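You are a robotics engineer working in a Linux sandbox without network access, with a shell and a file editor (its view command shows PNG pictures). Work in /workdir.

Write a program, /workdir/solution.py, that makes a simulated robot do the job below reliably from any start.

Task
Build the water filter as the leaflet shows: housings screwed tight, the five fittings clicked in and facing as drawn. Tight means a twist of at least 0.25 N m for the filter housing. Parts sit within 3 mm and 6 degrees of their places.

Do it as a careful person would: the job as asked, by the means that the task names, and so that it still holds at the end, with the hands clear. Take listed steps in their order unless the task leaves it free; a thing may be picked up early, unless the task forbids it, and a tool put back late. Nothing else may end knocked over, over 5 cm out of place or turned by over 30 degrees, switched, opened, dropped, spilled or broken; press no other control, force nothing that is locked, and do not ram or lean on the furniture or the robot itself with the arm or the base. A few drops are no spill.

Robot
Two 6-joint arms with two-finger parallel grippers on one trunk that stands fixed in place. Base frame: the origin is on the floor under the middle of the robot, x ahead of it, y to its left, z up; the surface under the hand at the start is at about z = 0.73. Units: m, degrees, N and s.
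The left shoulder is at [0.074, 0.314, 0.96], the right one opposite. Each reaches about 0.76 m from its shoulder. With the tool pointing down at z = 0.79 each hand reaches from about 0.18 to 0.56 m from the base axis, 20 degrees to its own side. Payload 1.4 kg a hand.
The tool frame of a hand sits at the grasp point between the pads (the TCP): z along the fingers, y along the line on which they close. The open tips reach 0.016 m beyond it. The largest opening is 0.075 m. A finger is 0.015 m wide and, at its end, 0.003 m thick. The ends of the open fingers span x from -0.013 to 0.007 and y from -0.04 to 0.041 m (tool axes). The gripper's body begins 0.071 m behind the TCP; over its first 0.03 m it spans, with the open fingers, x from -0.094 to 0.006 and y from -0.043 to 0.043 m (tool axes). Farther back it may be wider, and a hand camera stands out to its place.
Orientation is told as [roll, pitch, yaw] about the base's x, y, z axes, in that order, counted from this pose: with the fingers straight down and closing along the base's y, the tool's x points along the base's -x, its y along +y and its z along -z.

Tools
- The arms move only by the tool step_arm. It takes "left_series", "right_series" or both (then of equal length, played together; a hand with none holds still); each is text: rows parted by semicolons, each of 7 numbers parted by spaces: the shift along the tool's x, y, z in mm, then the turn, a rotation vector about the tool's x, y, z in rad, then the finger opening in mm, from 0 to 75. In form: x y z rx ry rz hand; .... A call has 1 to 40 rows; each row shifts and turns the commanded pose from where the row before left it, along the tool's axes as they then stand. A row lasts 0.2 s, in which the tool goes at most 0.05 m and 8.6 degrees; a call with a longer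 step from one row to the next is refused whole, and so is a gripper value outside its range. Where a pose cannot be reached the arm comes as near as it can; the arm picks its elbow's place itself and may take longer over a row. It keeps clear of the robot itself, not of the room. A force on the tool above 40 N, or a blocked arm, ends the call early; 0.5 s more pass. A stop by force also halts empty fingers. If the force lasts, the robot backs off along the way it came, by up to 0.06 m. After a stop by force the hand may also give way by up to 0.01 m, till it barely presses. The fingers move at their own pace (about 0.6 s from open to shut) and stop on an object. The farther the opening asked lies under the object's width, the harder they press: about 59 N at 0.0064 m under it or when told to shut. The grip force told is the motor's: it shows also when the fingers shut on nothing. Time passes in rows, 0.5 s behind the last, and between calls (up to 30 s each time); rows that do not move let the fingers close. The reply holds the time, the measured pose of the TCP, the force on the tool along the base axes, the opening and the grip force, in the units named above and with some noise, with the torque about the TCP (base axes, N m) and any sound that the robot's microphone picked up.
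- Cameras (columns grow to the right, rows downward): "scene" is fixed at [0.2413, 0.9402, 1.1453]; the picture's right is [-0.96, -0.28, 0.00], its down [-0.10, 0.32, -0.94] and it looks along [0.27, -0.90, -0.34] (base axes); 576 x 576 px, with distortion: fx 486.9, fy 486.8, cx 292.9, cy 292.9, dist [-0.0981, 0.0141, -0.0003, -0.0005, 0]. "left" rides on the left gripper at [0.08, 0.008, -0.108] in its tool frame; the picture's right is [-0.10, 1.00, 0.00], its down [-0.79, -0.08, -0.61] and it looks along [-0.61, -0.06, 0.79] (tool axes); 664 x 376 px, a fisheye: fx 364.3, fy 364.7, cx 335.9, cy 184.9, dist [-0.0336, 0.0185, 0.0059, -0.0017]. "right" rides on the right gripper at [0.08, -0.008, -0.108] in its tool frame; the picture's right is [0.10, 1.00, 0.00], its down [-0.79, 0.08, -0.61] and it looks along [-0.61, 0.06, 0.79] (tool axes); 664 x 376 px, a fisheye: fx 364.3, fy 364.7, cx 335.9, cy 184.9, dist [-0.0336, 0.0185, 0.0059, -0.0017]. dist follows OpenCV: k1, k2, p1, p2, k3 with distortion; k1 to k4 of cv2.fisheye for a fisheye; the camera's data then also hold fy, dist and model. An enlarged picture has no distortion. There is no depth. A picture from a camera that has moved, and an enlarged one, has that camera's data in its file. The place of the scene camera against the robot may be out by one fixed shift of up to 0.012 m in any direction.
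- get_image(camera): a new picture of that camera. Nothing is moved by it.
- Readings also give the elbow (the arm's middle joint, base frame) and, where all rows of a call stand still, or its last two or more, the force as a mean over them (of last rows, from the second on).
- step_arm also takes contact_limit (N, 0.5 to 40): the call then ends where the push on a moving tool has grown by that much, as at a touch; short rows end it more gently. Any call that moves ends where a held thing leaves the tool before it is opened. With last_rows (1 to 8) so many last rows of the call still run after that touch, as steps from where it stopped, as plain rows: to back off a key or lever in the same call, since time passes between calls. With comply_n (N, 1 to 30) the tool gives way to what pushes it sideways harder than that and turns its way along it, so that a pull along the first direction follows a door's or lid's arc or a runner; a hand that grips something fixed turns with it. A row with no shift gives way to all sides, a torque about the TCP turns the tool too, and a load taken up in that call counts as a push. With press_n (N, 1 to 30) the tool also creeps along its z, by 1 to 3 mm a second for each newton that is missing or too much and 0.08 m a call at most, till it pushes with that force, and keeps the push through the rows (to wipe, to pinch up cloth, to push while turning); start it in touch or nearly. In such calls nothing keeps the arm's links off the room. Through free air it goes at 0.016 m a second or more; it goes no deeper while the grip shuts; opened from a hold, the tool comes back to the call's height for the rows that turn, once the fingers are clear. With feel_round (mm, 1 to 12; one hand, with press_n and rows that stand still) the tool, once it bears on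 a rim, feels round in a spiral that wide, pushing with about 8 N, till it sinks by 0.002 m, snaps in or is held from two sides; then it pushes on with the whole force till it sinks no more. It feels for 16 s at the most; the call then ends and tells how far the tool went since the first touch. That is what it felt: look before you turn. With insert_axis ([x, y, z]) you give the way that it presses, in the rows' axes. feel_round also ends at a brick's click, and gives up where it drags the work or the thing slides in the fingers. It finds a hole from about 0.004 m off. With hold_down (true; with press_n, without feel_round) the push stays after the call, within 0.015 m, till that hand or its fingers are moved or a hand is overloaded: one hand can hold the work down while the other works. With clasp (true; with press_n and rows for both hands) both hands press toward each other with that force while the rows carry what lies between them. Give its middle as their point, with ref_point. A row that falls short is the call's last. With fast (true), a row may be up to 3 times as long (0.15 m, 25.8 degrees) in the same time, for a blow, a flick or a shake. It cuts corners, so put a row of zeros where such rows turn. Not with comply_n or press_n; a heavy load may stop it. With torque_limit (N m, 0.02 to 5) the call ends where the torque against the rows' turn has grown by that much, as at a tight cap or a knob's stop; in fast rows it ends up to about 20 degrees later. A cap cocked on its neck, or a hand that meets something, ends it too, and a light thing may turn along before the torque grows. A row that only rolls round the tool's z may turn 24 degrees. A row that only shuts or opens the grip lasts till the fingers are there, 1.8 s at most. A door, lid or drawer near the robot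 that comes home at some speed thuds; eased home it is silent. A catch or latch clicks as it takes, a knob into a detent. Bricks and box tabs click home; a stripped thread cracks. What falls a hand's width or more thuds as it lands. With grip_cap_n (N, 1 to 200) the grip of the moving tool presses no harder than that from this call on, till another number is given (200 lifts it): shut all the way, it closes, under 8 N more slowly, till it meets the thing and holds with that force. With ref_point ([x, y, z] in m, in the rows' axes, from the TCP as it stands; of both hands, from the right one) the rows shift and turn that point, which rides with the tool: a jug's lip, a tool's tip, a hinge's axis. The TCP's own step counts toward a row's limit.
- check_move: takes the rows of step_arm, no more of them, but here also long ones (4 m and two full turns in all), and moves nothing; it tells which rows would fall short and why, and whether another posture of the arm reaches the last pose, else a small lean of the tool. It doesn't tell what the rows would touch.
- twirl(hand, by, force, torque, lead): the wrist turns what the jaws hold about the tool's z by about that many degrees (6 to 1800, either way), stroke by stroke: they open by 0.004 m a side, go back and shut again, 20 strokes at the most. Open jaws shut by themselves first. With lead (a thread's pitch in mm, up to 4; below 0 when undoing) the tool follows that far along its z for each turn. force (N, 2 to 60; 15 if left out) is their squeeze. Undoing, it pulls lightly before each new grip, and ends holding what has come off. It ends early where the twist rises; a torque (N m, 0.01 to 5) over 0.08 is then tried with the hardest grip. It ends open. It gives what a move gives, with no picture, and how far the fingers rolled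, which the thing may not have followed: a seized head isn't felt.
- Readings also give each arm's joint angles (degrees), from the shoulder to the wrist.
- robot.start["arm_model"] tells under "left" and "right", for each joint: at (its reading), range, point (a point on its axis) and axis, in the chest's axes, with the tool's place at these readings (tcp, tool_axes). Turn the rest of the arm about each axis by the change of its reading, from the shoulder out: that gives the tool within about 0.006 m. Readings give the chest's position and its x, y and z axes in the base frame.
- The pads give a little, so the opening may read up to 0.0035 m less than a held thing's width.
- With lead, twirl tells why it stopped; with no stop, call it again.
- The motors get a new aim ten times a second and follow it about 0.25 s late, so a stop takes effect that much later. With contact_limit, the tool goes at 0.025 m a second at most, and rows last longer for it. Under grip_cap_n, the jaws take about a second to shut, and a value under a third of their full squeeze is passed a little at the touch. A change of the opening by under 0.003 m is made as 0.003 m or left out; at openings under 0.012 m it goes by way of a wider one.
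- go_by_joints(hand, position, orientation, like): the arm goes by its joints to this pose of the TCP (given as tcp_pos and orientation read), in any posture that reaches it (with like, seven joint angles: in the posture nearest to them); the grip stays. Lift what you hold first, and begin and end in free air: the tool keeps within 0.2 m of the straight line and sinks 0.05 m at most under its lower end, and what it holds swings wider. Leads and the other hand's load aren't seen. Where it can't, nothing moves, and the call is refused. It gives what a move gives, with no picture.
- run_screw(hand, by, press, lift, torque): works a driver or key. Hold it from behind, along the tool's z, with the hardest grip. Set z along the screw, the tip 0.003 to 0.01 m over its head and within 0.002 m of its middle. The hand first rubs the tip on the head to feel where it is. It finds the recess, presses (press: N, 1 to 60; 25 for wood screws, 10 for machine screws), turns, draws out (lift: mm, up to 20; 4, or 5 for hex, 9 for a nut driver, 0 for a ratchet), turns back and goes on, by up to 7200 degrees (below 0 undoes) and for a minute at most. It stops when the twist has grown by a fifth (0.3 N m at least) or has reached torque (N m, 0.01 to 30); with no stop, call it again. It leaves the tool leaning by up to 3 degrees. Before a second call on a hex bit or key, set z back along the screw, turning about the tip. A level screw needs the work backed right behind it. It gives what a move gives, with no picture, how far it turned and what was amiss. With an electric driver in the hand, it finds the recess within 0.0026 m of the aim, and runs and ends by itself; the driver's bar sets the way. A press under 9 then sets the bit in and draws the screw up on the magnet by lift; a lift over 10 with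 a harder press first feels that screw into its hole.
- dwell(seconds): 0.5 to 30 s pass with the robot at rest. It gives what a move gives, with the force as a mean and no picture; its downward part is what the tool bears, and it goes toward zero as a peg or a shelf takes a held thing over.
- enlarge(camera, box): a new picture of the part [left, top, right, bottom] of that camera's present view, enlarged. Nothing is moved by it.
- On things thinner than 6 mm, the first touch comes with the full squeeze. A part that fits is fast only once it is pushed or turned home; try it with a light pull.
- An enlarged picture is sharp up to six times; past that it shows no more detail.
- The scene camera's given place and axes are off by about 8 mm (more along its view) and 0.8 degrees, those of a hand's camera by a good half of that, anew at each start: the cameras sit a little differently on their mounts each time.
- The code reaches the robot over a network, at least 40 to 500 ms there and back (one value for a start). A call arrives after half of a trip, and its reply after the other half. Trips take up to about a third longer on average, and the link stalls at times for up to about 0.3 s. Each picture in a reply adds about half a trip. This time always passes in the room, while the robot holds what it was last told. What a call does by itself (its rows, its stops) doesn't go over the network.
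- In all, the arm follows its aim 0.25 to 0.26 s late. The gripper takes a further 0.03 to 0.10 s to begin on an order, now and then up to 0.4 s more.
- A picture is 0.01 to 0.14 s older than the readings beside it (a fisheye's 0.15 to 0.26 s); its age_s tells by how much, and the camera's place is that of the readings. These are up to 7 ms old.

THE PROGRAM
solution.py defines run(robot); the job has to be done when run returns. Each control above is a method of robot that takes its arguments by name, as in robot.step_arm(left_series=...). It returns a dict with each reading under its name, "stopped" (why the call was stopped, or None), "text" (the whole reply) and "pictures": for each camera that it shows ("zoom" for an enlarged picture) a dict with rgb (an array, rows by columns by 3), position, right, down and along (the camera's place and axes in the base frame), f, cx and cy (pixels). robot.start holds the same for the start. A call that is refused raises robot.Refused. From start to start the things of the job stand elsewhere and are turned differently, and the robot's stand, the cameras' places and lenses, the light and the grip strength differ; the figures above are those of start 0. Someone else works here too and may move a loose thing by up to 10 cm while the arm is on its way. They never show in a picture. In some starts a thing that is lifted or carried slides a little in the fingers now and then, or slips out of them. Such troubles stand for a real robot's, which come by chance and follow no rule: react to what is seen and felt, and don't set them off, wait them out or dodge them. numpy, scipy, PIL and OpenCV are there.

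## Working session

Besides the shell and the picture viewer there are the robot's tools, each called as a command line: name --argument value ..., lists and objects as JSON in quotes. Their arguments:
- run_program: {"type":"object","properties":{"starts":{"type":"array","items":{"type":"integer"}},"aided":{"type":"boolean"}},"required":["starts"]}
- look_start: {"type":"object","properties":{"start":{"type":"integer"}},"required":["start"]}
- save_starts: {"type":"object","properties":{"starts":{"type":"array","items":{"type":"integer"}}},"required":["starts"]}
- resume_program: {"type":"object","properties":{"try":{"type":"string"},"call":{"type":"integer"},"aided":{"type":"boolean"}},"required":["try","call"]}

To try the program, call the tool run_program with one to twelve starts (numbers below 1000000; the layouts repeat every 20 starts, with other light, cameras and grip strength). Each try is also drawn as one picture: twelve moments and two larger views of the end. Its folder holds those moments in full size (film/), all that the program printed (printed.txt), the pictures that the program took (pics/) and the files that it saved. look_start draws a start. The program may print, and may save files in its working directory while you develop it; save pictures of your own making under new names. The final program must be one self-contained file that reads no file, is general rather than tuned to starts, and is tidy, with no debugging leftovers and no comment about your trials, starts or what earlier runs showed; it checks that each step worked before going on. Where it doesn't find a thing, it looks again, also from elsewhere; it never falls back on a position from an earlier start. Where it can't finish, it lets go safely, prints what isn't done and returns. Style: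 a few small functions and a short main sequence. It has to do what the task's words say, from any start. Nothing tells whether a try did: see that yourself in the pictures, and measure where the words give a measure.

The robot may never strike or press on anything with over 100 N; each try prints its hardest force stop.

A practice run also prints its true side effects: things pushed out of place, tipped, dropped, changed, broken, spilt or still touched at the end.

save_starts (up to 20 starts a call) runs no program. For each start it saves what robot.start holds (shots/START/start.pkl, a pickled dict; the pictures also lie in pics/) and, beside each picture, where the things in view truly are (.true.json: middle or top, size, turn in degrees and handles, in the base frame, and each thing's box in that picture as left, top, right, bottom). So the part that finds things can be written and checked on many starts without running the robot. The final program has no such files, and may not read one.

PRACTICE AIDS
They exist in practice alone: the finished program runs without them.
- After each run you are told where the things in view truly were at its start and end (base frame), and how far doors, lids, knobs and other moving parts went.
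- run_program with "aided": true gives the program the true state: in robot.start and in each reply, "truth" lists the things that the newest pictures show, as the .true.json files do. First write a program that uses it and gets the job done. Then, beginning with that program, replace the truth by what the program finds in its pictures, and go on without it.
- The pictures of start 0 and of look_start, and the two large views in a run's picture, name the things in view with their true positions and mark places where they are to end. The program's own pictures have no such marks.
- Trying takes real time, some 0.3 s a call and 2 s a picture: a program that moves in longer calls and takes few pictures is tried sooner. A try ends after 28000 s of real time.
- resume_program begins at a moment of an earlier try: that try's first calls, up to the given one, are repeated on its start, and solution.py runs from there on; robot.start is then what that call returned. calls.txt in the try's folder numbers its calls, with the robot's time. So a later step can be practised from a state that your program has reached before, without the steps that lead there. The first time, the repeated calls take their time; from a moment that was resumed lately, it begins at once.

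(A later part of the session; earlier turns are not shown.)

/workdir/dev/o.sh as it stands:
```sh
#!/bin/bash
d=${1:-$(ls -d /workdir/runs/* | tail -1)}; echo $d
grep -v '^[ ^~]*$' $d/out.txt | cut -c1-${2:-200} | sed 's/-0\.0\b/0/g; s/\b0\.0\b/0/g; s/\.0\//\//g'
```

run_program --starts '[18,17,15,9,1,2,3,5]' --aided true

```text
start 18: the program crashed; ended at 731 s after 292 calls; force stops 0; side effects: wf elbow on the floor; picture: runs/040_start18/film.png
truly, at the start (base frame, m): sealing ring middle [0.395, 0.267, 0.755], turned -90.0 degrees; sediment cartridge middle [0.595, 0.345, 0.796], turned -90.0 degrees; centring cap middle [0.495, 0.265, 0.752], turned -90.0 degrees; sealing ring middle [0.395, 0.345, 0.755], turned -90.0 degrees; carbon cartridge middle [0.595, 0.425, 0.796], turned -90.0 degrees; centring cap middle [0.495, 0.345, 0.752], turned -90.0 degrees; sealing ring middle [0.395, 0.423, 0.755], turned -90.0 degrees; resin cartridge middle [0.595, 0.265, 0.796], turned -90.0 degrees; centring cap middle [0.495, 0.425, 0.752], turned -90.0 degrees; top brace middle [0.38, 0.055, 0.751], turned -90.0 degrees; filter housing middle [0.595, -0.155, 0.811], turned -90.0 degrees; filter housing middle [0.595, -0.24, 0.811], turned -90.0 degrees; filter housing middle [0.595, -0.325, 0.811], turned -90.0 degrees; inlet elbow middle [0.385, -0.32, 0.77], turned -90.0 degrees; pressure gauge middle [0.385, -0.265, 0.766], turned -90.0 degrees; drain stopper middle [0.385, -0.14, 0.763], turned -90.0 degrees
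truly, at the end (base frame, m): sealing ring middle [0.395, 0.267, 0.755], turned -90.0 degrees; sediment cartridge middle [0.595, 0.345, 0.796], turned -90.0 degrees; centring cap middle [0.495, 0.265, 0.752], turned -90.0 degrees; sealing ring middle [0.395, 0.345, 0.755], turned -90.0 degrees; carbon cartridge middle [0.595, 0.425, 0.796], turned -90.0 degrees; centring cap middle [0.495, 0.345, 0.752], turned -90.0 degrees; sealing ring middle [0.395, 0.423, 0.755], turned -90.0 degrees; resin cartridge middle [0.595, 0.265, 0.796], turned -90.0 degrees; centring cap middle [0.495, 0.425, 0.752], turned -90.0 degrees; top brace middle [0.38, 0.055, 0.751], turned -90.0 degrees; filter housing middle [0.595, -0.155, 0.811], turned -90.0 degrees; filter housing middle [0.595, -0.24, 0.811], turned -90.0 degrees; filter housing middle [0.595, -0.325, 0.811], turned -90.0 degrees; inlet elbow middle [0.648, -0.307, 0.009], turned -85.0 degrees; pressure gauge middle [0.487, 0.114, 0.78], turned -90.0 degrees; drain stopper middle [0.385, -0.14, 0.763], turned -90.0 degrees
Traceback (most recent call last):
  File "solution.py", line 1599, in run
    print('END t%.0f cpu%.0f'%(robot.last['clock'],time.process_time()));pickle.dump(LOG,open('log.pkl','wb'));pickle.dump(OBS,open('obs.pkl','wb'))
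                               ~~~~~~~~~~^^^^^^^^^
KeyError: 'clock'

start 17: the program crashed; ended at 651 s after 272 calls; force stops 0; side effects: none; picture: runs/040_start17/film.png
truly, at the start (base frame, m): sealing ring middle [0.395, 0.267, 0.755], turned -90.0 degrees; sediment cartridge middle [0.595, 0.345, 0.796], turned -90.0 degrees; centring cap middle [0.495, 0.265, 0.752], turned -90.0 degrees; sealing ring middle [0.395, 0.345, 0.755], turned -90.0 degrees; carbon cartridge middle [0.595, 0.425, 0.796], turned -90.0 degrees; centring cap middle [0.495, 0.345, 0.752], turned -90.0 degrees; sealing ring middle [0.395, 0.423, 0.755], turned -90.0 degrees; resin cartridge middle [0.595, 0.265, 0.796], turned -90.0 degrees; centring cap middle [0.495, 0.425, 0.752], turned -90.0 degrees; top brace middle [0.38, 0.055, 0.751], turned -90.0 degrees; filter housing middle [0.595, -0.155, 0.811], turned -90.0 degrees; filter housing middle [0.595, -0.24, 0.811], turned -90.0 degrees; filter housing middle [0.595, -0.325, 0.811], turned -90.0 degrees; inlet elbow middle [0.385, -0.32, 0.77], turned -90.0 degrees; pressure gauge middle [0.385, -0.265, 0.766], turned -90.0 degrees; drain stopper middle [0.385, -0.14, 0.763], turned -90.0 degrees
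truly, at the end (base frame, m): sealing ring middle [0.395, 0.267, 0.755], turned -90.0 degrees; sediment cartridge middle [0.595, 0.345, 0.796], turned -90.0 degrees; centring cap middle [0.495, 0.265, 0.752], turned -90.0 degrees; sealing ring middle [0.395, 0.345, 0.755], turned -90.0 degrees; carbon cartridge middle [0.595, 0.425, 0.796], turned -90.0 degrees; centring cap middle [0.495, 0.345, 0.752], turned -90.0 degrees; sealing ring middle [0.395, 0.423, 0.755], turned -90.0 degrees; resin cartridge middle [0.595, 0.265, 0.796], turned -90.0 degrees; centring cap middle [0.495, 0.425, 0.752], turned -90.0 degrees; top brace middle [0.38, 0.055, 0.751], turned -90.0 degrees; filter housing middle [0.595, -0.155, 0.811], turned -90.0 degrees; filter housing middle [0.595, -0.24, 0.811], turned -90.0 degrees; filter housing middle [0.595, -0.325, 0.811], turned -90.0 degrees; inlet elbow middle [0.485, 0.186, 0.785], turned -82.0 degrees; pressure gauge middle [0.487, 0.115, 0.78], turned -90.0 degrees; drain stopper middle [0.385, -0.14, 0.763], turned -90.0 degrees
Traceback (most recent call last):
  File "solution.py", line 1599, in run
    print('END t%.0f cpu%.0f'%(robot.last['clock'],time.process_time()));pickle.dump(LOG,open('log.pkl','wb'));pickle.dump(OBS,open('obs.pkl','wb'))
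                               ~~~~~~~~~~^^^^^^^^^
KeyError: 'clock'

start 15: the program crashed; ended at 611 s after 256 calls; force stops 0; side effects: none; picture: runs/040_start15/film.png
truly, at the start (base frame, m): sealing ring middle [0.395, 0.267, 0.755], turned -90.0 degrees; sediment cartridge middle [0.595, 0.345, 0.796], turned -90.0 degrees; centring cap middle [0.495, 0.265, 0.752], turned -90.0 degrees; sealing ring middle [0.395, 0.345, 0.755], turned -90.0 degrees; carbon cartridge middle [0.595, 0.425, 0.796], turned -90.0 degrees; centring cap middle [0.495, 0.345, 0.752], turned -90.0 degrees; sealing ring middle [0.395, 0.423, 0.755], turned -90.0 degrees; resin cartridge middle [0.595, 0.265, 0.796], turned -90.0 degrees; centring cap middle [0.495, 0.425, 0.752], turned -90.0 degrees; top brace middle [0.38, 0.055, 0.751], turned -90.0 degrees; filter housing middle [0.595, -0.155, 0.811], turned -90.0 degrees; filter housing middle [0.595, -0.24, 0.811], turned -90.0 degrees; filter housing middle [0.595, -0.325, 0.811], turned -90.0 degrees; inlet elbow middle [0.385, -0.32, 0.77], turned -90.0 degrees; pressure gauge middle [0.385, -0.265, 0.766], turned -90.0 degrees; drain stopper middle [0.385, -0.14, 0.763], turned -90.0 degrees
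truly, at the end (base frame, m): sealing ring middle [0.395, 0.267, 0.755], turned -90.0 degrees; sediment cartridge middle [0.595, 0.345, 0.796], turned -90.0 degrees; centring cap middle [0.495, 0.265, 0.752], turned -90.0 degrees; sealing ring middle [0.395, 0.345, 0.755], turned -90.0 degrees; carbon cartridge middle [0.595, 0.425, 0.796], turned -90.0 degrees; centring cap middle [0.495, 0.345, 0.752], turned -90.0 degrees; sealing ring middle [0.395, 0.423, 0.755], turned -90.0 degrees; resin cartridge middle [0.595, 0.265, 0.796], turned -90.0 degrees; centring cap middle [0.495, 0.425, 0.752], turned -90.0 degrees; top brace middle [0.38, 0.055, 0.751], turned -90.0 degrees; filter housing middle [0.595, -0.155, 0.811], turned -90.0 degrees; filter housing middle [0.595, -0.24, 0.811], turned -90.0 degrees; filter housing middle [0.595, -0.325, 0.811], turned -90.0 degrees; inlet elbow middle [0.479, 0.173, 0.784], turned -90.0 degrees; pressure gauge middle [0.484, 0.102, 0.78], turned -86.0 degrees; drain stopper middle [0.385, -0.14, 0.763], turned -90.0 degrees
Traceback (most recent call last):
  File "solution.py", line 1599, in run
    print('END t%.0f cpu%.0f'%(robot.last['clock'],time.process_time()));pickle.dump(LOG,open('log.pkl','wb'));pickle.dump(OBS,open('obs.pkl','wb'))
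                               ~~~~~~~~~~^^^^^^^^^
KeyError: 'clock'

start 9: the program crashed; ended at 446 s after 180 calls; force stops 0; side effects: none; picture: runs/040_start9/film.png
truly, at the start (base frame, m): sealing ring middle [0.395, 0.267, 0.755], turned -90.0 degrees; sediment cartridge middle [0.595, 0.345, 0.796], turned -90.0 degrees; centring cap middle [0.495, 0.265, 0.752], turned -90.0 degrees; sealing ring middle [0.395, 0.345, 0.755], turned -90.0 degrees; carbon cartridge middle [0.595, 0.425, 0.796], turned -90.0 degrees; centring cap middle [0.495, 0.345, 0.752], turned -90.0 degrees; sealing ring middle [0.395, 0.423, 0.755], turned -90.0 degrees; resin cartridge middle [0.595, 0.265, 0.796], turned -90.0 degrees; centring cap middle [0.495, 0.425, 0.752], turned -90.0 degrees; top brace middle [0.38, 0.055, 0.751], turned -90.0 degrees; filter housing middle [0.595, -0.155, 0.811], turned -90.0 degrees; filter housing middle [0.595, -0.24, 0.811], turned -90.0 degrees; filter housing middle [0.595, -0.325, 0.811], turned -90.0 degrees; inlet elbow middle [0.385, -0.32, 0.77], turned -90.0 degrees; pressure gauge middle [0.385, -0.265, 0.766], turned -90.0 degrees; drain stopper middle [0.385, -0.14, 0.763], turned -90.0 degrees
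truly, at the end (base frame, m): sealing ring middle [0.395, 0.267, 0.755], turned -90.0 degrees; sediment cartridge middle [0.595, 0.345, 0.796], turned -90.0 degrees; centring cap middle [0.495, 0.265, 0.752], turned -90.0 degrees; sealing ring middle [0.395, 0.345, 0.755], turned -90.0 degrees; carbon cartridge middle [0.595, 0.425, 0.796], turned -90.0 degrees; centring cap middle [0.495, 0.345, 0.752], turned -90.0 degrees; sealing ring middle [0.395, 0.423, 0.755], turned -90.0 degrees; resin cartridge middle [0.595, 0.265, 0.796], turned -90.0 degrees; centring cap middle [0.495, 0.425, 0.752], turned -90.0 degrees; top brace middle [0.38, 0.055, 0.751], turned -90.0 degrees; filter housing middle [0.595, -0.155, 0.811], turned -90.0 degrees; filter housing middle [0.595, -0.24, 0.811], turned -90.0 degrees; filter housing middle [0.595, -0.325, 0.811], turned -90.0 degrees; inlet elbow middle [0.485, 0.185, 0.785], turned -80.0 degrees; pressure gauge middle [0.487, 0.114, 0.78], turned -90.0 degrees; drain stopper middle [0.385, -0.14, 0.763], turned -90.0 degrees
Traceback (most recent call last):
  File "solution.py", line 1599, in run
    print('END t%.0f cpu%.0f'%(robot.last['clock'],time.process_time()));pickle.dump(LOG,open('log.pkl','wb'));pickle.dump(OBS,open('obs.pkl','wb'))
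                               ~~~~~~~~~~^^^^^^^^^
KeyError: 'clock'

start 1: the program crashed; ended at 127 s after 47 calls; force stops 0; side effects: none; picture: runs/040_start1/film.png
truly, at the start (base frame, m): sealing ring middle [0.395, 0.267, 0.755], turned -90.0 degrees; sediment cartridge middle [0.595, 0.345, 0.796], turned -90.0 degrees; centring cap middle [0.495, 0.265, 0.752], turned -90.0 degrees; sealing ring middle [0.395, 0.345, 0.755], turned -90.0 degrees; carbon cartridge middle [0.595, 0.425, 0.796], turned -90.0 degrees; centring cap middle [0.495, 0.345, 0.752], turned -90.0 degrees; sealing ring middle [0.395, 0.423, 0.755], turned -90.0 degrees; resin cartridge middle [0.595, 0.265, 0.796], turned -90.0 degrees; centring cap middle [0.495, 0.425, 0.752], turned -90.0 degrees; top brace middle [0.38, 0.055, 0.751], turned -90.0 degrees; filter housing middle [0.595, -0.155, 0.811], turned -90.0 degrees; filter housing middle [0.595, -0.24, 0.811], turned -90.0 degrees; filter housing middle [0.595, -0.325, 0.811], turned -90.0 degrees; inlet elbow middle [0.385, -0.32, 0.77], turned -90.0 degrees; pressure gauge middle [0.385, -0.265, 0.766], turned -90.0 degrees; drain stopper middle [0.385, -0.14, 0.763], turned -90.0 degrees
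truly, at the end (base frame, m): sealing ring middle [0.395, 0.267, 0.755], turned -90.0 degrees; sediment cartridge middle [0.595, 0.345, 0.796], turned -90.0 degrees; centring cap middle [0.495, 0.265, 0.752], turned -90.0 degrees; sealing ring middle [0.395, 0.345, 0.755], turned -90.0 degrees; carbon cartridge middle [0.595, 0.425, 0.796], turned -90.0 degrees; centring cap middle [0.495, 0.345, 0.752], turned -90.0 degrees; sealing ring middle [0.395, 0.423, 0.755], turned -90.0 degrees; resin cartridge middle [0.595, 0.265, 0.796], turned -90.0 degrees; centring cap middle [0.495, 0.425, 0.752], turned -90.0 degrees; top brace middle [0.38, 0.055, 0.751], turned -90.0 degrees; filter housing middle [0.595, -0.155, 0.811], turned -90.0 degrees; filter housing middle [0.595, -0.24, 0.811], turned -90.0 degrees; filter housing middle [0.595, -0.325, 0.811], turned -90.0 degrees; inlet elbow middle [0.385, -0.32, 0.77], turned -90.0 degrees; pressure gauge middle [0.385, -0.265, 0.766], turned -90.0 degrees; drain stopper middle [0.385, -0.14, 0.763], turned -90.0 degrees
Traceback (most recent call last):
  File "solution.py", line 1599, in run
    print('END t%.0f cpu%.0f'%(robot.last['clock'],time.process_time()));pickle.dump(LOG,open('log.pkl','wb'));pickle.dump(OBS,open('obs.pkl','wb'))
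                               ~~~~~~~~~~^^^^^^^^^
KeyError: 'clock'

start 2: the program crashed; ended at 385 s after 168 calls; force stops 0; side effects: none; picture: runs/040_start2/film.png
truly, at the start (base frame, m): sealing ring middle [0.395, 0.267, 0.755], turned -90.0 degrees; sediment cartridge middle [0.595, 0.345, 0.796], turned -90.0 degrees; centring cap middle [0.495, 0.265, 0.752], turned -90.0 degrees; sealing ring middle [0.395, 0.345, 0.755], turned -90.0 degrees; carbon cartridge middle [0.595, 0.425, 0.796], turned -90.0 degrees; centring cap middle [0.495, 0.345, 0.752], turned -90.0 degrees; sealing ring middle [0.395, 0.423, 0.755], turned -90.0 degrees; resin cartridge middle [0.595, 0.265, 0.796], turned -90.0 degrees; centring cap middle [0.495, 0.425, 0.752], turned -90.0 degrees; top brace middle [0.38, 0.055, 0.751], turned -90.0 degrees; filter housing middle [0.595, -0.155, 0.811], turned -90.0 degrees; filter housing middle [0.595, -0.24, 0.811], turned -90.0 degrees; filter housing middle [0.595, -0.325, 0.811], turned -90.0 degrees; inlet elbow middle [0.385, -0.32, 0.77], turned -90.0 degrees; pressure gauge middle [0.385, -0.265, 0.766], turned -90.0 degrees; drain stopper middle [0.385, -0.14, 0.763], turned -90.0 degrees
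truly, at the end (base frame, m): sealing ring middle [0.395, 0.267, 0.755], turned -90.0 degrees; sediment cartridge middle [0.595, 0.345, 0.796], turned -90.0 degrees; centring cap middle [0.495, 0.265, 0.752], turned -90.0 degrees; sealing ring middle [0.395, 0.345, 0.755], turned -90.0 degrees; carbon cartridge middle [0.595, 0.425, 0.796], turned -90.0 degrees; centring cap middle [0.495, 0.345, 0.752], turned -90.0 degrees; sealing ring middle [0.395, 0.423, 0.755], turned -90.0 degrees; resin cartridge middle [0.595, 0.265, 0.796], turned -90.0 degrees; centring cap middle [0.495, 0.425, 0.752], turned -90.0 degrees; top brace middle [0.38, 0.055, 0.751], turned -90.0 degrees; filter housing middle [0.595, -0.155, 0.811], turned -90.0 degrees; filter housing middle [0.595, -0.24, 0.811], turned -90.0 degrees; filter housing middle [0.595, -0.325, 0.811], turned -90.0 degrees; inlet elbow middle [0.485, 0.185, 0.784], turned -83.0 degrees; pressure gauge middle [0.486, 0.114, 0.78], turned -90.0 degrees; drain stopper middle [0.385, -0.14, 0.763], turned -90.0 degrees
Traceback (most recent call last):
  File "solution.py", line 1599, in run
    print('END t%.0f cpu%.0f'%(robot.last['clock'],time.process_time()));pickle.dump(LOG,open('log.pkl','wb'));pickle.dump(OBS,open('obs.pkl','wb'))
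                               ~~~~~~~~~~^^^^^^^^^
KeyError: 'clock'

start 3: the program crashed; ended at 490 s after 214 calls; force stops 0; side effects: none; picture: runs/040_start3/film.png
truly, at the start (base frame, m): sealing ring middle [0.395, 0.267, 0.755], turned -90.0 degrees; sediment cartridge middle [0.595, 0.345, 0.796], turned -90.0 degrees; centring cap middle [0.495, 0.265, 0.752], turned -90.0 degrees; sealing ring middle [0.395, 0.345, 0.755], turned -90.0 degrees; carbon cartridge middle [0.595, 0.425, 0.796], turned -90.0 degrees; centring cap middle [0.495, 0.345, 0.752], turned -90.0 degrees; sealing ring middle [0.395, 0.423, 0.755], turned -90.0 degrees; resin cartridge middle [0.595, 0.265, 0.796], turned -90.0 degrees; centring cap middle [0.495, 0.425, 0.752], turned -90.0 degrees; top brace middle [0.38, 0.055, 0.751], turned -90.0 degrees; filter housing middle [0.595, -0.155, 0.811], turned -90.0 degrees; filter housing middle [0.595, -0.24, 0.811], turned -90.0 degrees; filter housing middle [0.595, -0.325, 0.811], turned -90.0 degrees; inlet elbow middle [0.385, -0.32, 0.77], turned -90.0 degrees; pressure gauge middle [0.385, -0.265, 0.766], turned -90.0 degrees; drain stopper middle [0.385, -0.14, 0.763], turned -90.0 degrees
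truly, at the end (base frame, m): sealing ring middle [0.395, 0.267, 0.755], turned -90.0 degrees; sediment cartridge middle [0.595, 0.345, 0.796], turned -90.0 degrees; centring cap middle [0.495, 0.265, 0.752], turned -90.0 degrees; sealing ring middle [0.395, 0.345, 0.755], turned -90.0 degrees; carbon cartridge middle [0.595, 0.425, 0.796], turned -90.0 degrees; centring cap middle [0.495, 0.345, 0.752], turned -90.0 degrees; sealing ring middle [0.395, 0.423, 0.755], turned -90.0 degrees; resin cartridge middle [0.595, 0.265, 0.796], turned -90.0 degrees; centring cap middle [0.495, 0.425, 0.752], turned -90.0 degrees; top brace middle [0.38, 0.055, 0.751], turned -90.0 degrees; filter housing middle [0.595, -0.155, 0.811], turned -90.0 degrees; filter housing middle [0.595, -0.24, 0.811], turned -90.0 degrees; filter housing middle [0.595, -0.325, 0.811], turned -90.0 degrees; inlet elbow middle [0.485, 0.185, 0.785], turned -85.0 degrees; pressure gauge middle [0.486, 0.114, 0.78], turned -90.0 degrees; drain stopper middle [0.385, -0.14, 0.763], turned -90.0 degrees
Traceback (most recent call last):
  File "solution.py", line 1599, in run
    print('END t%.0f cpu%.0f'%(robot.last['clock'],time.process_time()));pickle.dump(LOG,open('log.pkl','wb'));pickle.dump(OBS,open('obs.pkl','wb'))
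                               ~~~~~~~~~~^^^^^^^^^
KeyError: 'clock'

start 5: the program crashed; ended at 471 s after 178 calls; force stops 0; side effects: none; picture: runs/040_start5/film.png
truly, at the start (base frame, m): sealing ring middle [0.395, 0.267, 0.755], turned -90.0 degrees; sediment cartridge middle [0.595, 0.345, 0.796], turned -90.0 degrees; centring cap middle [0.495, 0.265, 0.752], turned -90.0 degrees; sealing ring middle [0.395, 0.345, 0.755], turned -90.0 degrees; carbon cartridge middle [0.595, 0.425, 0.796], turned -90.0 degrees; centring cap middle [0.495, 0.345, 0.752], turned -90.0 degrees; sealing ring middle [0.395, 0.423, 0.755], turned -90.0 degrees; resin cartridge middle [0.595, 0.265, 0.796], turned -90.0 degrees; centring cap middle [0.495, 0.425, 0.752], turned -90.0 degrees; top brace middle [0.38, 0.055, 0.751], turned -90.0 degrees; filter housing middle [0.595, -0.155, 0.811], turned -90.0 degrees; filter housing middle [0.595, -0.24, 0.811], turned -90.0 degrees; filter housing middle [0.595, -0.325, 0.811], turned -90.0 degrees; inlet elbow middle [0.385, -0.32, 0.77], turned -90.0 degrees; pressure gauge middle [0.385, -0.265, 0.766], turned -90.0 degrees; drain stopper middle [0.385, -0.14, 0.763], turned -90.0 degrees
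truly, at the end (base frame, m): sealing ring middle [0.395, 0.267, 0.755], turned -90.0 degrees; sediment cartridge middle [0.595, 0.345, 0.796], turned -90.0 degrees; centring cap middle [0.495, 0.265, 0.752], turned -90.0 degrees; sealing ring middle [0.395, 0.345, 0.755], turned -90.0 degrees; carbon cartridge middle [0.595, 0.425, 0.796], turned -90.0 degrees; centring cap middle [0.495, 0.345, 0.752], turned -90.0 degrees; sealing ring middle [0.395, 0.423, 0.755], turned -90.0 degrees; resin cartridge middle [0.595, 0.265, 0.796], turned -90.0 degrees; centring cap middle [0.495, 0.425, 0.752], turned -90.0 degrees; top brace middle [0.38, 0.055, 0.751], turned -90.0 degrees; filter housing middle [0.595, -0.155, 0.811], turned -90.0 degrees; filter housing middle [0.595, -0.24, 0.811], turned -90.0 degrees; filter housing middle [0.595, -0.325, 0.811], turned -90.0 degrees; inlet elbow middle [0.485, 0.186, 0.784], turned -83.0 degrees; pressure gauge middle [0.487, 0.114, 0.78], turned -90.0 degrees; drain stopper middle [0.385, -0.14, 0.763], turned -90.0 degrees
Traceback (most recent call last):
  File "solution.py", line 1599, in run
    print('END t%.0f cpu%.0f'%(robot.last['clock'],time.process_time()));pickle.dump(LOG,open('log.pkl','wb'));pickle.dump(OBS,open('obs.pkl','wb'))
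                               ~~~~~~~~~~^^^^^^^^^
KeyError: 'clock'
```

```bash
cd /workdir; for d in runs/040*; do echo $d $(awk '/^STEP/{if(s)printf "%s:%d/%d ",s,e,r; s=substr($2,13);e=0;r=0} / enter /{e++} /rub/{r++} END{printf "%s:%d/%d",s,e,r}' $d/out.txt) $(grep -E ' leave ' $d/out.txt | grep -oE 'T[-0-9,]+/[-0-9]+' | cut -d/ -f2); grep -E '^(Trying|Given|GAVE|FINAL|Traceback)|Error|stopped' $d/out.txt | cut -c1-130; done
```

```text
runs/040_start1 :0/0
Traceback (most recent call last):
runs/040_start15 gauge:1/1 elbow:5/22 tap:2/6 -90 -38 -95
  # 238 stopped in row 12 (left hand): the arm was blocked; the commanded pose  []
  # 242 stopped in row 12 (left hand): the arm was blocked; the commanded pose snap []
Traceback (most recent call last):
runs/040_start17 gauge:1/1 elbow:7/45 tap:1/3 -90 -37 -94 -82
FINAL tap (np.float64(0.791638255786511), '[-45.1 -122.1 -1.0 -0.0 -0.9 3.0]')
runs/040_start18 gauge:1/1 elbow:7/48 tap:1/1 -91
Trying again: the elbow does not go in.
Trying again: the elbow is not where it was.
GAVE UP not found: elbow
Traceback (most recent call last):
TypeError: 'NoneType' object is not subscriptable
runs/040_start2 gauge:1/1 elbow:1/1 tap:1/1 -91 -30 -92 -83
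FINAL tap (np.float64(0.7974131531201792), '[-44.6 -122.8 -0.9 -0.2 -0.2 -0.8]')
runs/040_start3 gauge:1/1 elbow:4/14 tap:1/2 -90 -36 -95 -85
FINAL tap (np.float64(0.7769032480237018), '[-43.7 -123.9 -1.3 -0.5 -0.4 -1.7]')
runs/040_start5 gauge:1/1 elbow:1/2 tap:2/4 -90 -31 -92 -83
FINAL tap (np.float64(0.7335988078812266), '[-44.6 -122.5 -1.5 0.2 0.4 -14.5]')
runs/040_start9 gauge:1/1 elbow:1/2 tap:1/3 -91 -31 -92 -80
FINAL tap (np.float64(0.777279369384918), '[-45.2 -123.4 -1.2 -0.2 -0.1 -7.5]')
```

```bash
cd /workdir; sed -i "s/robot.last\['clock'\]/robot.last.get('clock',0)/" dev/trace.py; dev/o.sh runs/040_start1 110 | tail -12 | grep -v '^    [a-z]'; dev/o.sh runs/040_start15 150 | sed -n '/STEP fit_fitting_tap/,$p' | head -36; for s in 5 9; do dev/o.sh runs/040_start$s 130 | sed -n '/STEP fit_fitting_tap/,/TURN/p' | grep ' tap '; done
```

```text
 43 look_round b0.86 [0.1 1.1 0.2] w74.9
 45 look_round b0.86 [-0.2 0.6 -0.5] w74.9
 47 look_round b0.86 [1.6 -1.6 0.1] w74.9
  found cap 3 0.62 NO
Traceback (most recent call last):
  File "solution.py", line 1597, in run
  File "solution.py", line 1602, in trial
  File "solution.py", line 1034, in search
<run_path>.Trouble: not found: cap 3
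STEP fit_fitting_tap call 188 t465 cpu246
HOLD tap left z 42 lean 57 head -30 spin 0 mark -8.1
 190 seize b1.00 [-2.0 -1.2 1.7] tap 0.71 d[2.2 -0.7 -0.3] at[-51.1 -231.0 -14.4 0.9 -0.8 1.8]  w30.4
 198 take b1.00 [0.2 -0.7 0.6] tap 0.74 d[-0.6 -0.3 1.1] at[-52.8 -227.3 12.9 0.2 -0.2 3.2]  w10.8
  eye [-146.2 -319.6 77.0]
 202 bring b0.97 [-0.6 -0.6 0.2] [0.3 -0.9 -0.2] tap 0.55 d[0.3 -0.2 0] at[-47.8 -117.7 35.1 0.1 2.1 -2.1]  w10.8
 205 enter b0.97 [1.2 1.5 -0.5] [0.2 0.1 0.1] tap 0.64 d[0.4 -0.1 -1.1] at[-48.4 -118.4 18.1 1.9 1.1 -3.3]  w10.8
    rub 210 [0.6 -0.8 1.3 0 0 0.1]
    rub 211 [-1.1 -1.3 1.4 -0.3 -0.4 0.1]
    rub 212 [1.1 -1.6 1.9 0 -0.1 0.1]
 217 enter b0.94 [-0.9 -0.9 -0.2] [0.2 0 0.1] tap 0.61 d[0.1 0.1 -0.4] at[-46.6 -122.8 22.9 -1.7 0.5 0.2]  w10.8
    rub 221 [0.6 0 1.3 0.2 0.1 -0.1]
    rub 222 [-0.2 -0.9 1.2 -0.1 -0.2 0.1]
    rub 223 [1.5 -2.4 -3.9 -0.1 0.3 -0.3]
    push 227 -4 [1.3 -1.9 3.2 -0.5 0 -0.2] 
 229 fit_fitting b0.91 [0.6 0.4 -0.2] [-0.1 -0.2 0.2] tap 0.64 d[1.3 0.7 -1.1] at[-44.8 -122.5 5.1 1.9 -0.6 0.1]  w10.8
    push 231 -10 [1.5 0.4 -1.3 -0.1 -0.3 0.2] 
    push 233 -24 [1.0 0.4 -1.4 0.5 0.1 0.1] 
    push 235 -28 [1.6 0.8 -1.5 0.4 0.1 0.1] 
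    push 237 -32 [1.5 1.0 -1.3 0.4 0.1 0.2] 
  # 238 stopped in row 12 (left hand): the arm was blocked; the commanded pose  []
  # 239   []
  # 240   []
  # 241   []
    push 241 -36 [-0.2 -1.7 -0.2 2.4 2.1 -0.4] 
  # 242 stopped in row 12 (left hand): the arm was blocked; the commanded pose snap []
  # 243   []
  # 244   []
  # 245   []
    push 245 -36 [0 -2.1 -2.6 1.2 2.0 1.4] snap
  # 246   []
  # 247   []
  # 248   []
  # 249   []
  # 250   []
 251 leave b0.63 [-5.5 5.2 -1.5] tap 0.54 d[0.4 0.3 -1.3] at[-45.1 -121.7 -1.3 2.2 0.8 -0.1]  w23.8
HOLD tap right z 42 lean 57 head -0 spin 0 mark -5.6
 112 seize b0.98 [-0.2 1.1 -1.2] tap 0.70 d[0.2 0.3 -0.4] at[-53.0 -229.9 -15.1 1.2 -0.2 1.3]  w30.1
 119 take b1.00 [0.1 1.3 -0.7] tap 0.73 d[1.1 -0.3 -5.0] at[-62.4 -230.5 20.4 0.2 3.2 1.7]  w10.9
 123 bring b0.99 [0 0.3 -0.3] [0.2 0.3 0.8] tap 0.58 d[0.1 -0.3 -0.3] at[-50.3 -124.4 30.9 -1.9 2.6 3.4]  w10.9
 126 enter b0.99 [0.2 -0.9 -0.8] [-0.1 0.1 0.2] tap 0.64 d[0.6 -0.1 -0.6] at[-48.0 -122.6 19.8 -0.1 1.0 1.4]  w10.9
 137 enter b0.99 [-0.8 1.2 -0.9] [-0.1 0.1 0.2] tap 0.67 d[-1.7 0 2.3] at[-43.3 -121.2 22.1 -0.1 -1.4 4.4]  w10.9
 146 fit_fitting b0.98 [0.5 -0.2 -0.6] [0 0 0.1] tap 0.66 d[-2.3 0.2 3.7] at[-44.7 -122.1 1.2 0.3 -2.6 4.0]  w10.9
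 154 leave b0.99 [-1.0 0.9 -0.4] tap 0.65 d[0.1 0.4 -1.3] at[-45.4 -121.6 -1.3 0.4 0.3 -2.1]  w23.9
HOLD tap right z 42 lean 57 head -0 spin 0 mark -7.2
 119 seize b0.97 [-0.8 1.4 0.6] tap 0.59 d[1.5 1.0 -1.0] at[-51.6 -229.2 -14.9 0.8 -0.2 1.9]  w30.0
 125 take b0.96 [0.1 -0.3 0] tap 0.71 d[-2.2 0.5 2.9] at[-51.9 -230.8 20.1 -0.3 -0.6 3.6]  w10.9
 129 bring b0.99 [-0.1 2.1 -0.1] [1.1 2.9 0.3] tap 0.61 d[0.2 -1.2 -0.3] at[-49.4 -124.5 31.1 -1.5 2.3 1.0]  w10.9
 132 enter b0.99 [0 -1.3 -0.3] [0 0.2 0.2] tap 0.65 d[-0.2 0.1 -0.6] at[-46.0 -123.3 22.4 0.6 0.8 2.1]  w10.9
 143 fit_fitting b0.98 [0.2 0.2 -0.1] [0.1 0 0.1] tap 0.70 d[0.2 0.1 1.1] at[-41.1 -122.6 3.7 0.8 -0.4 4.0]  w10.9
 155 leave b0.97 [-0.7 1.1 -0.1] tap 0.69 d[0.2 0.3 -1.7] at[-45.3 -121.7 -1.7 -0.3 1.0 -2.0]  w23.9
```

```bash
cd /workdir; export OMP_NUM_THREADS=1; grep -E 'found cap' runs/040_start1/out.txt; for d in runs/040*; do echo $d $(grep -E 'push.*snap' $d/out.txt | awk '{print $3}'); done; cat > /tmp/a.py <<'E'
import cv2,numpy as np
ims=[cv2.resize(cv2.imread('/workdir/runs/040_start1/'+f),None,fx=.4,fy=.4,interpolation=cv2.INTER_AREA) for f in sorted(__import__('os').listdir('/workdir/runs/040_start1')) if f.endswith('_l.jpg')][2:5]
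cv2.imwrite('/tmp/m.png',np.hstack(ims))
E
python3 /tmp/a.py
```

```text
  found cap 1 0.83 [494.9 265.3 0.0]
  found cap 2 0.83 [494.8 345.7 -0.0]
  found cap 3 0.62 NO
  found cap 3 0.62 NO
runs/040_start1
runs/040_start15 -24 -24 -36
runs/040_start17 -24 -24 -32
runs/040_start18 -32 -28
runs/040_start2 -24 -24 -32
runs/040_start3 -28 -24 -32
runs/040_start5 -24 -24 -24
runs/040_start9 -24 -24 -32
```

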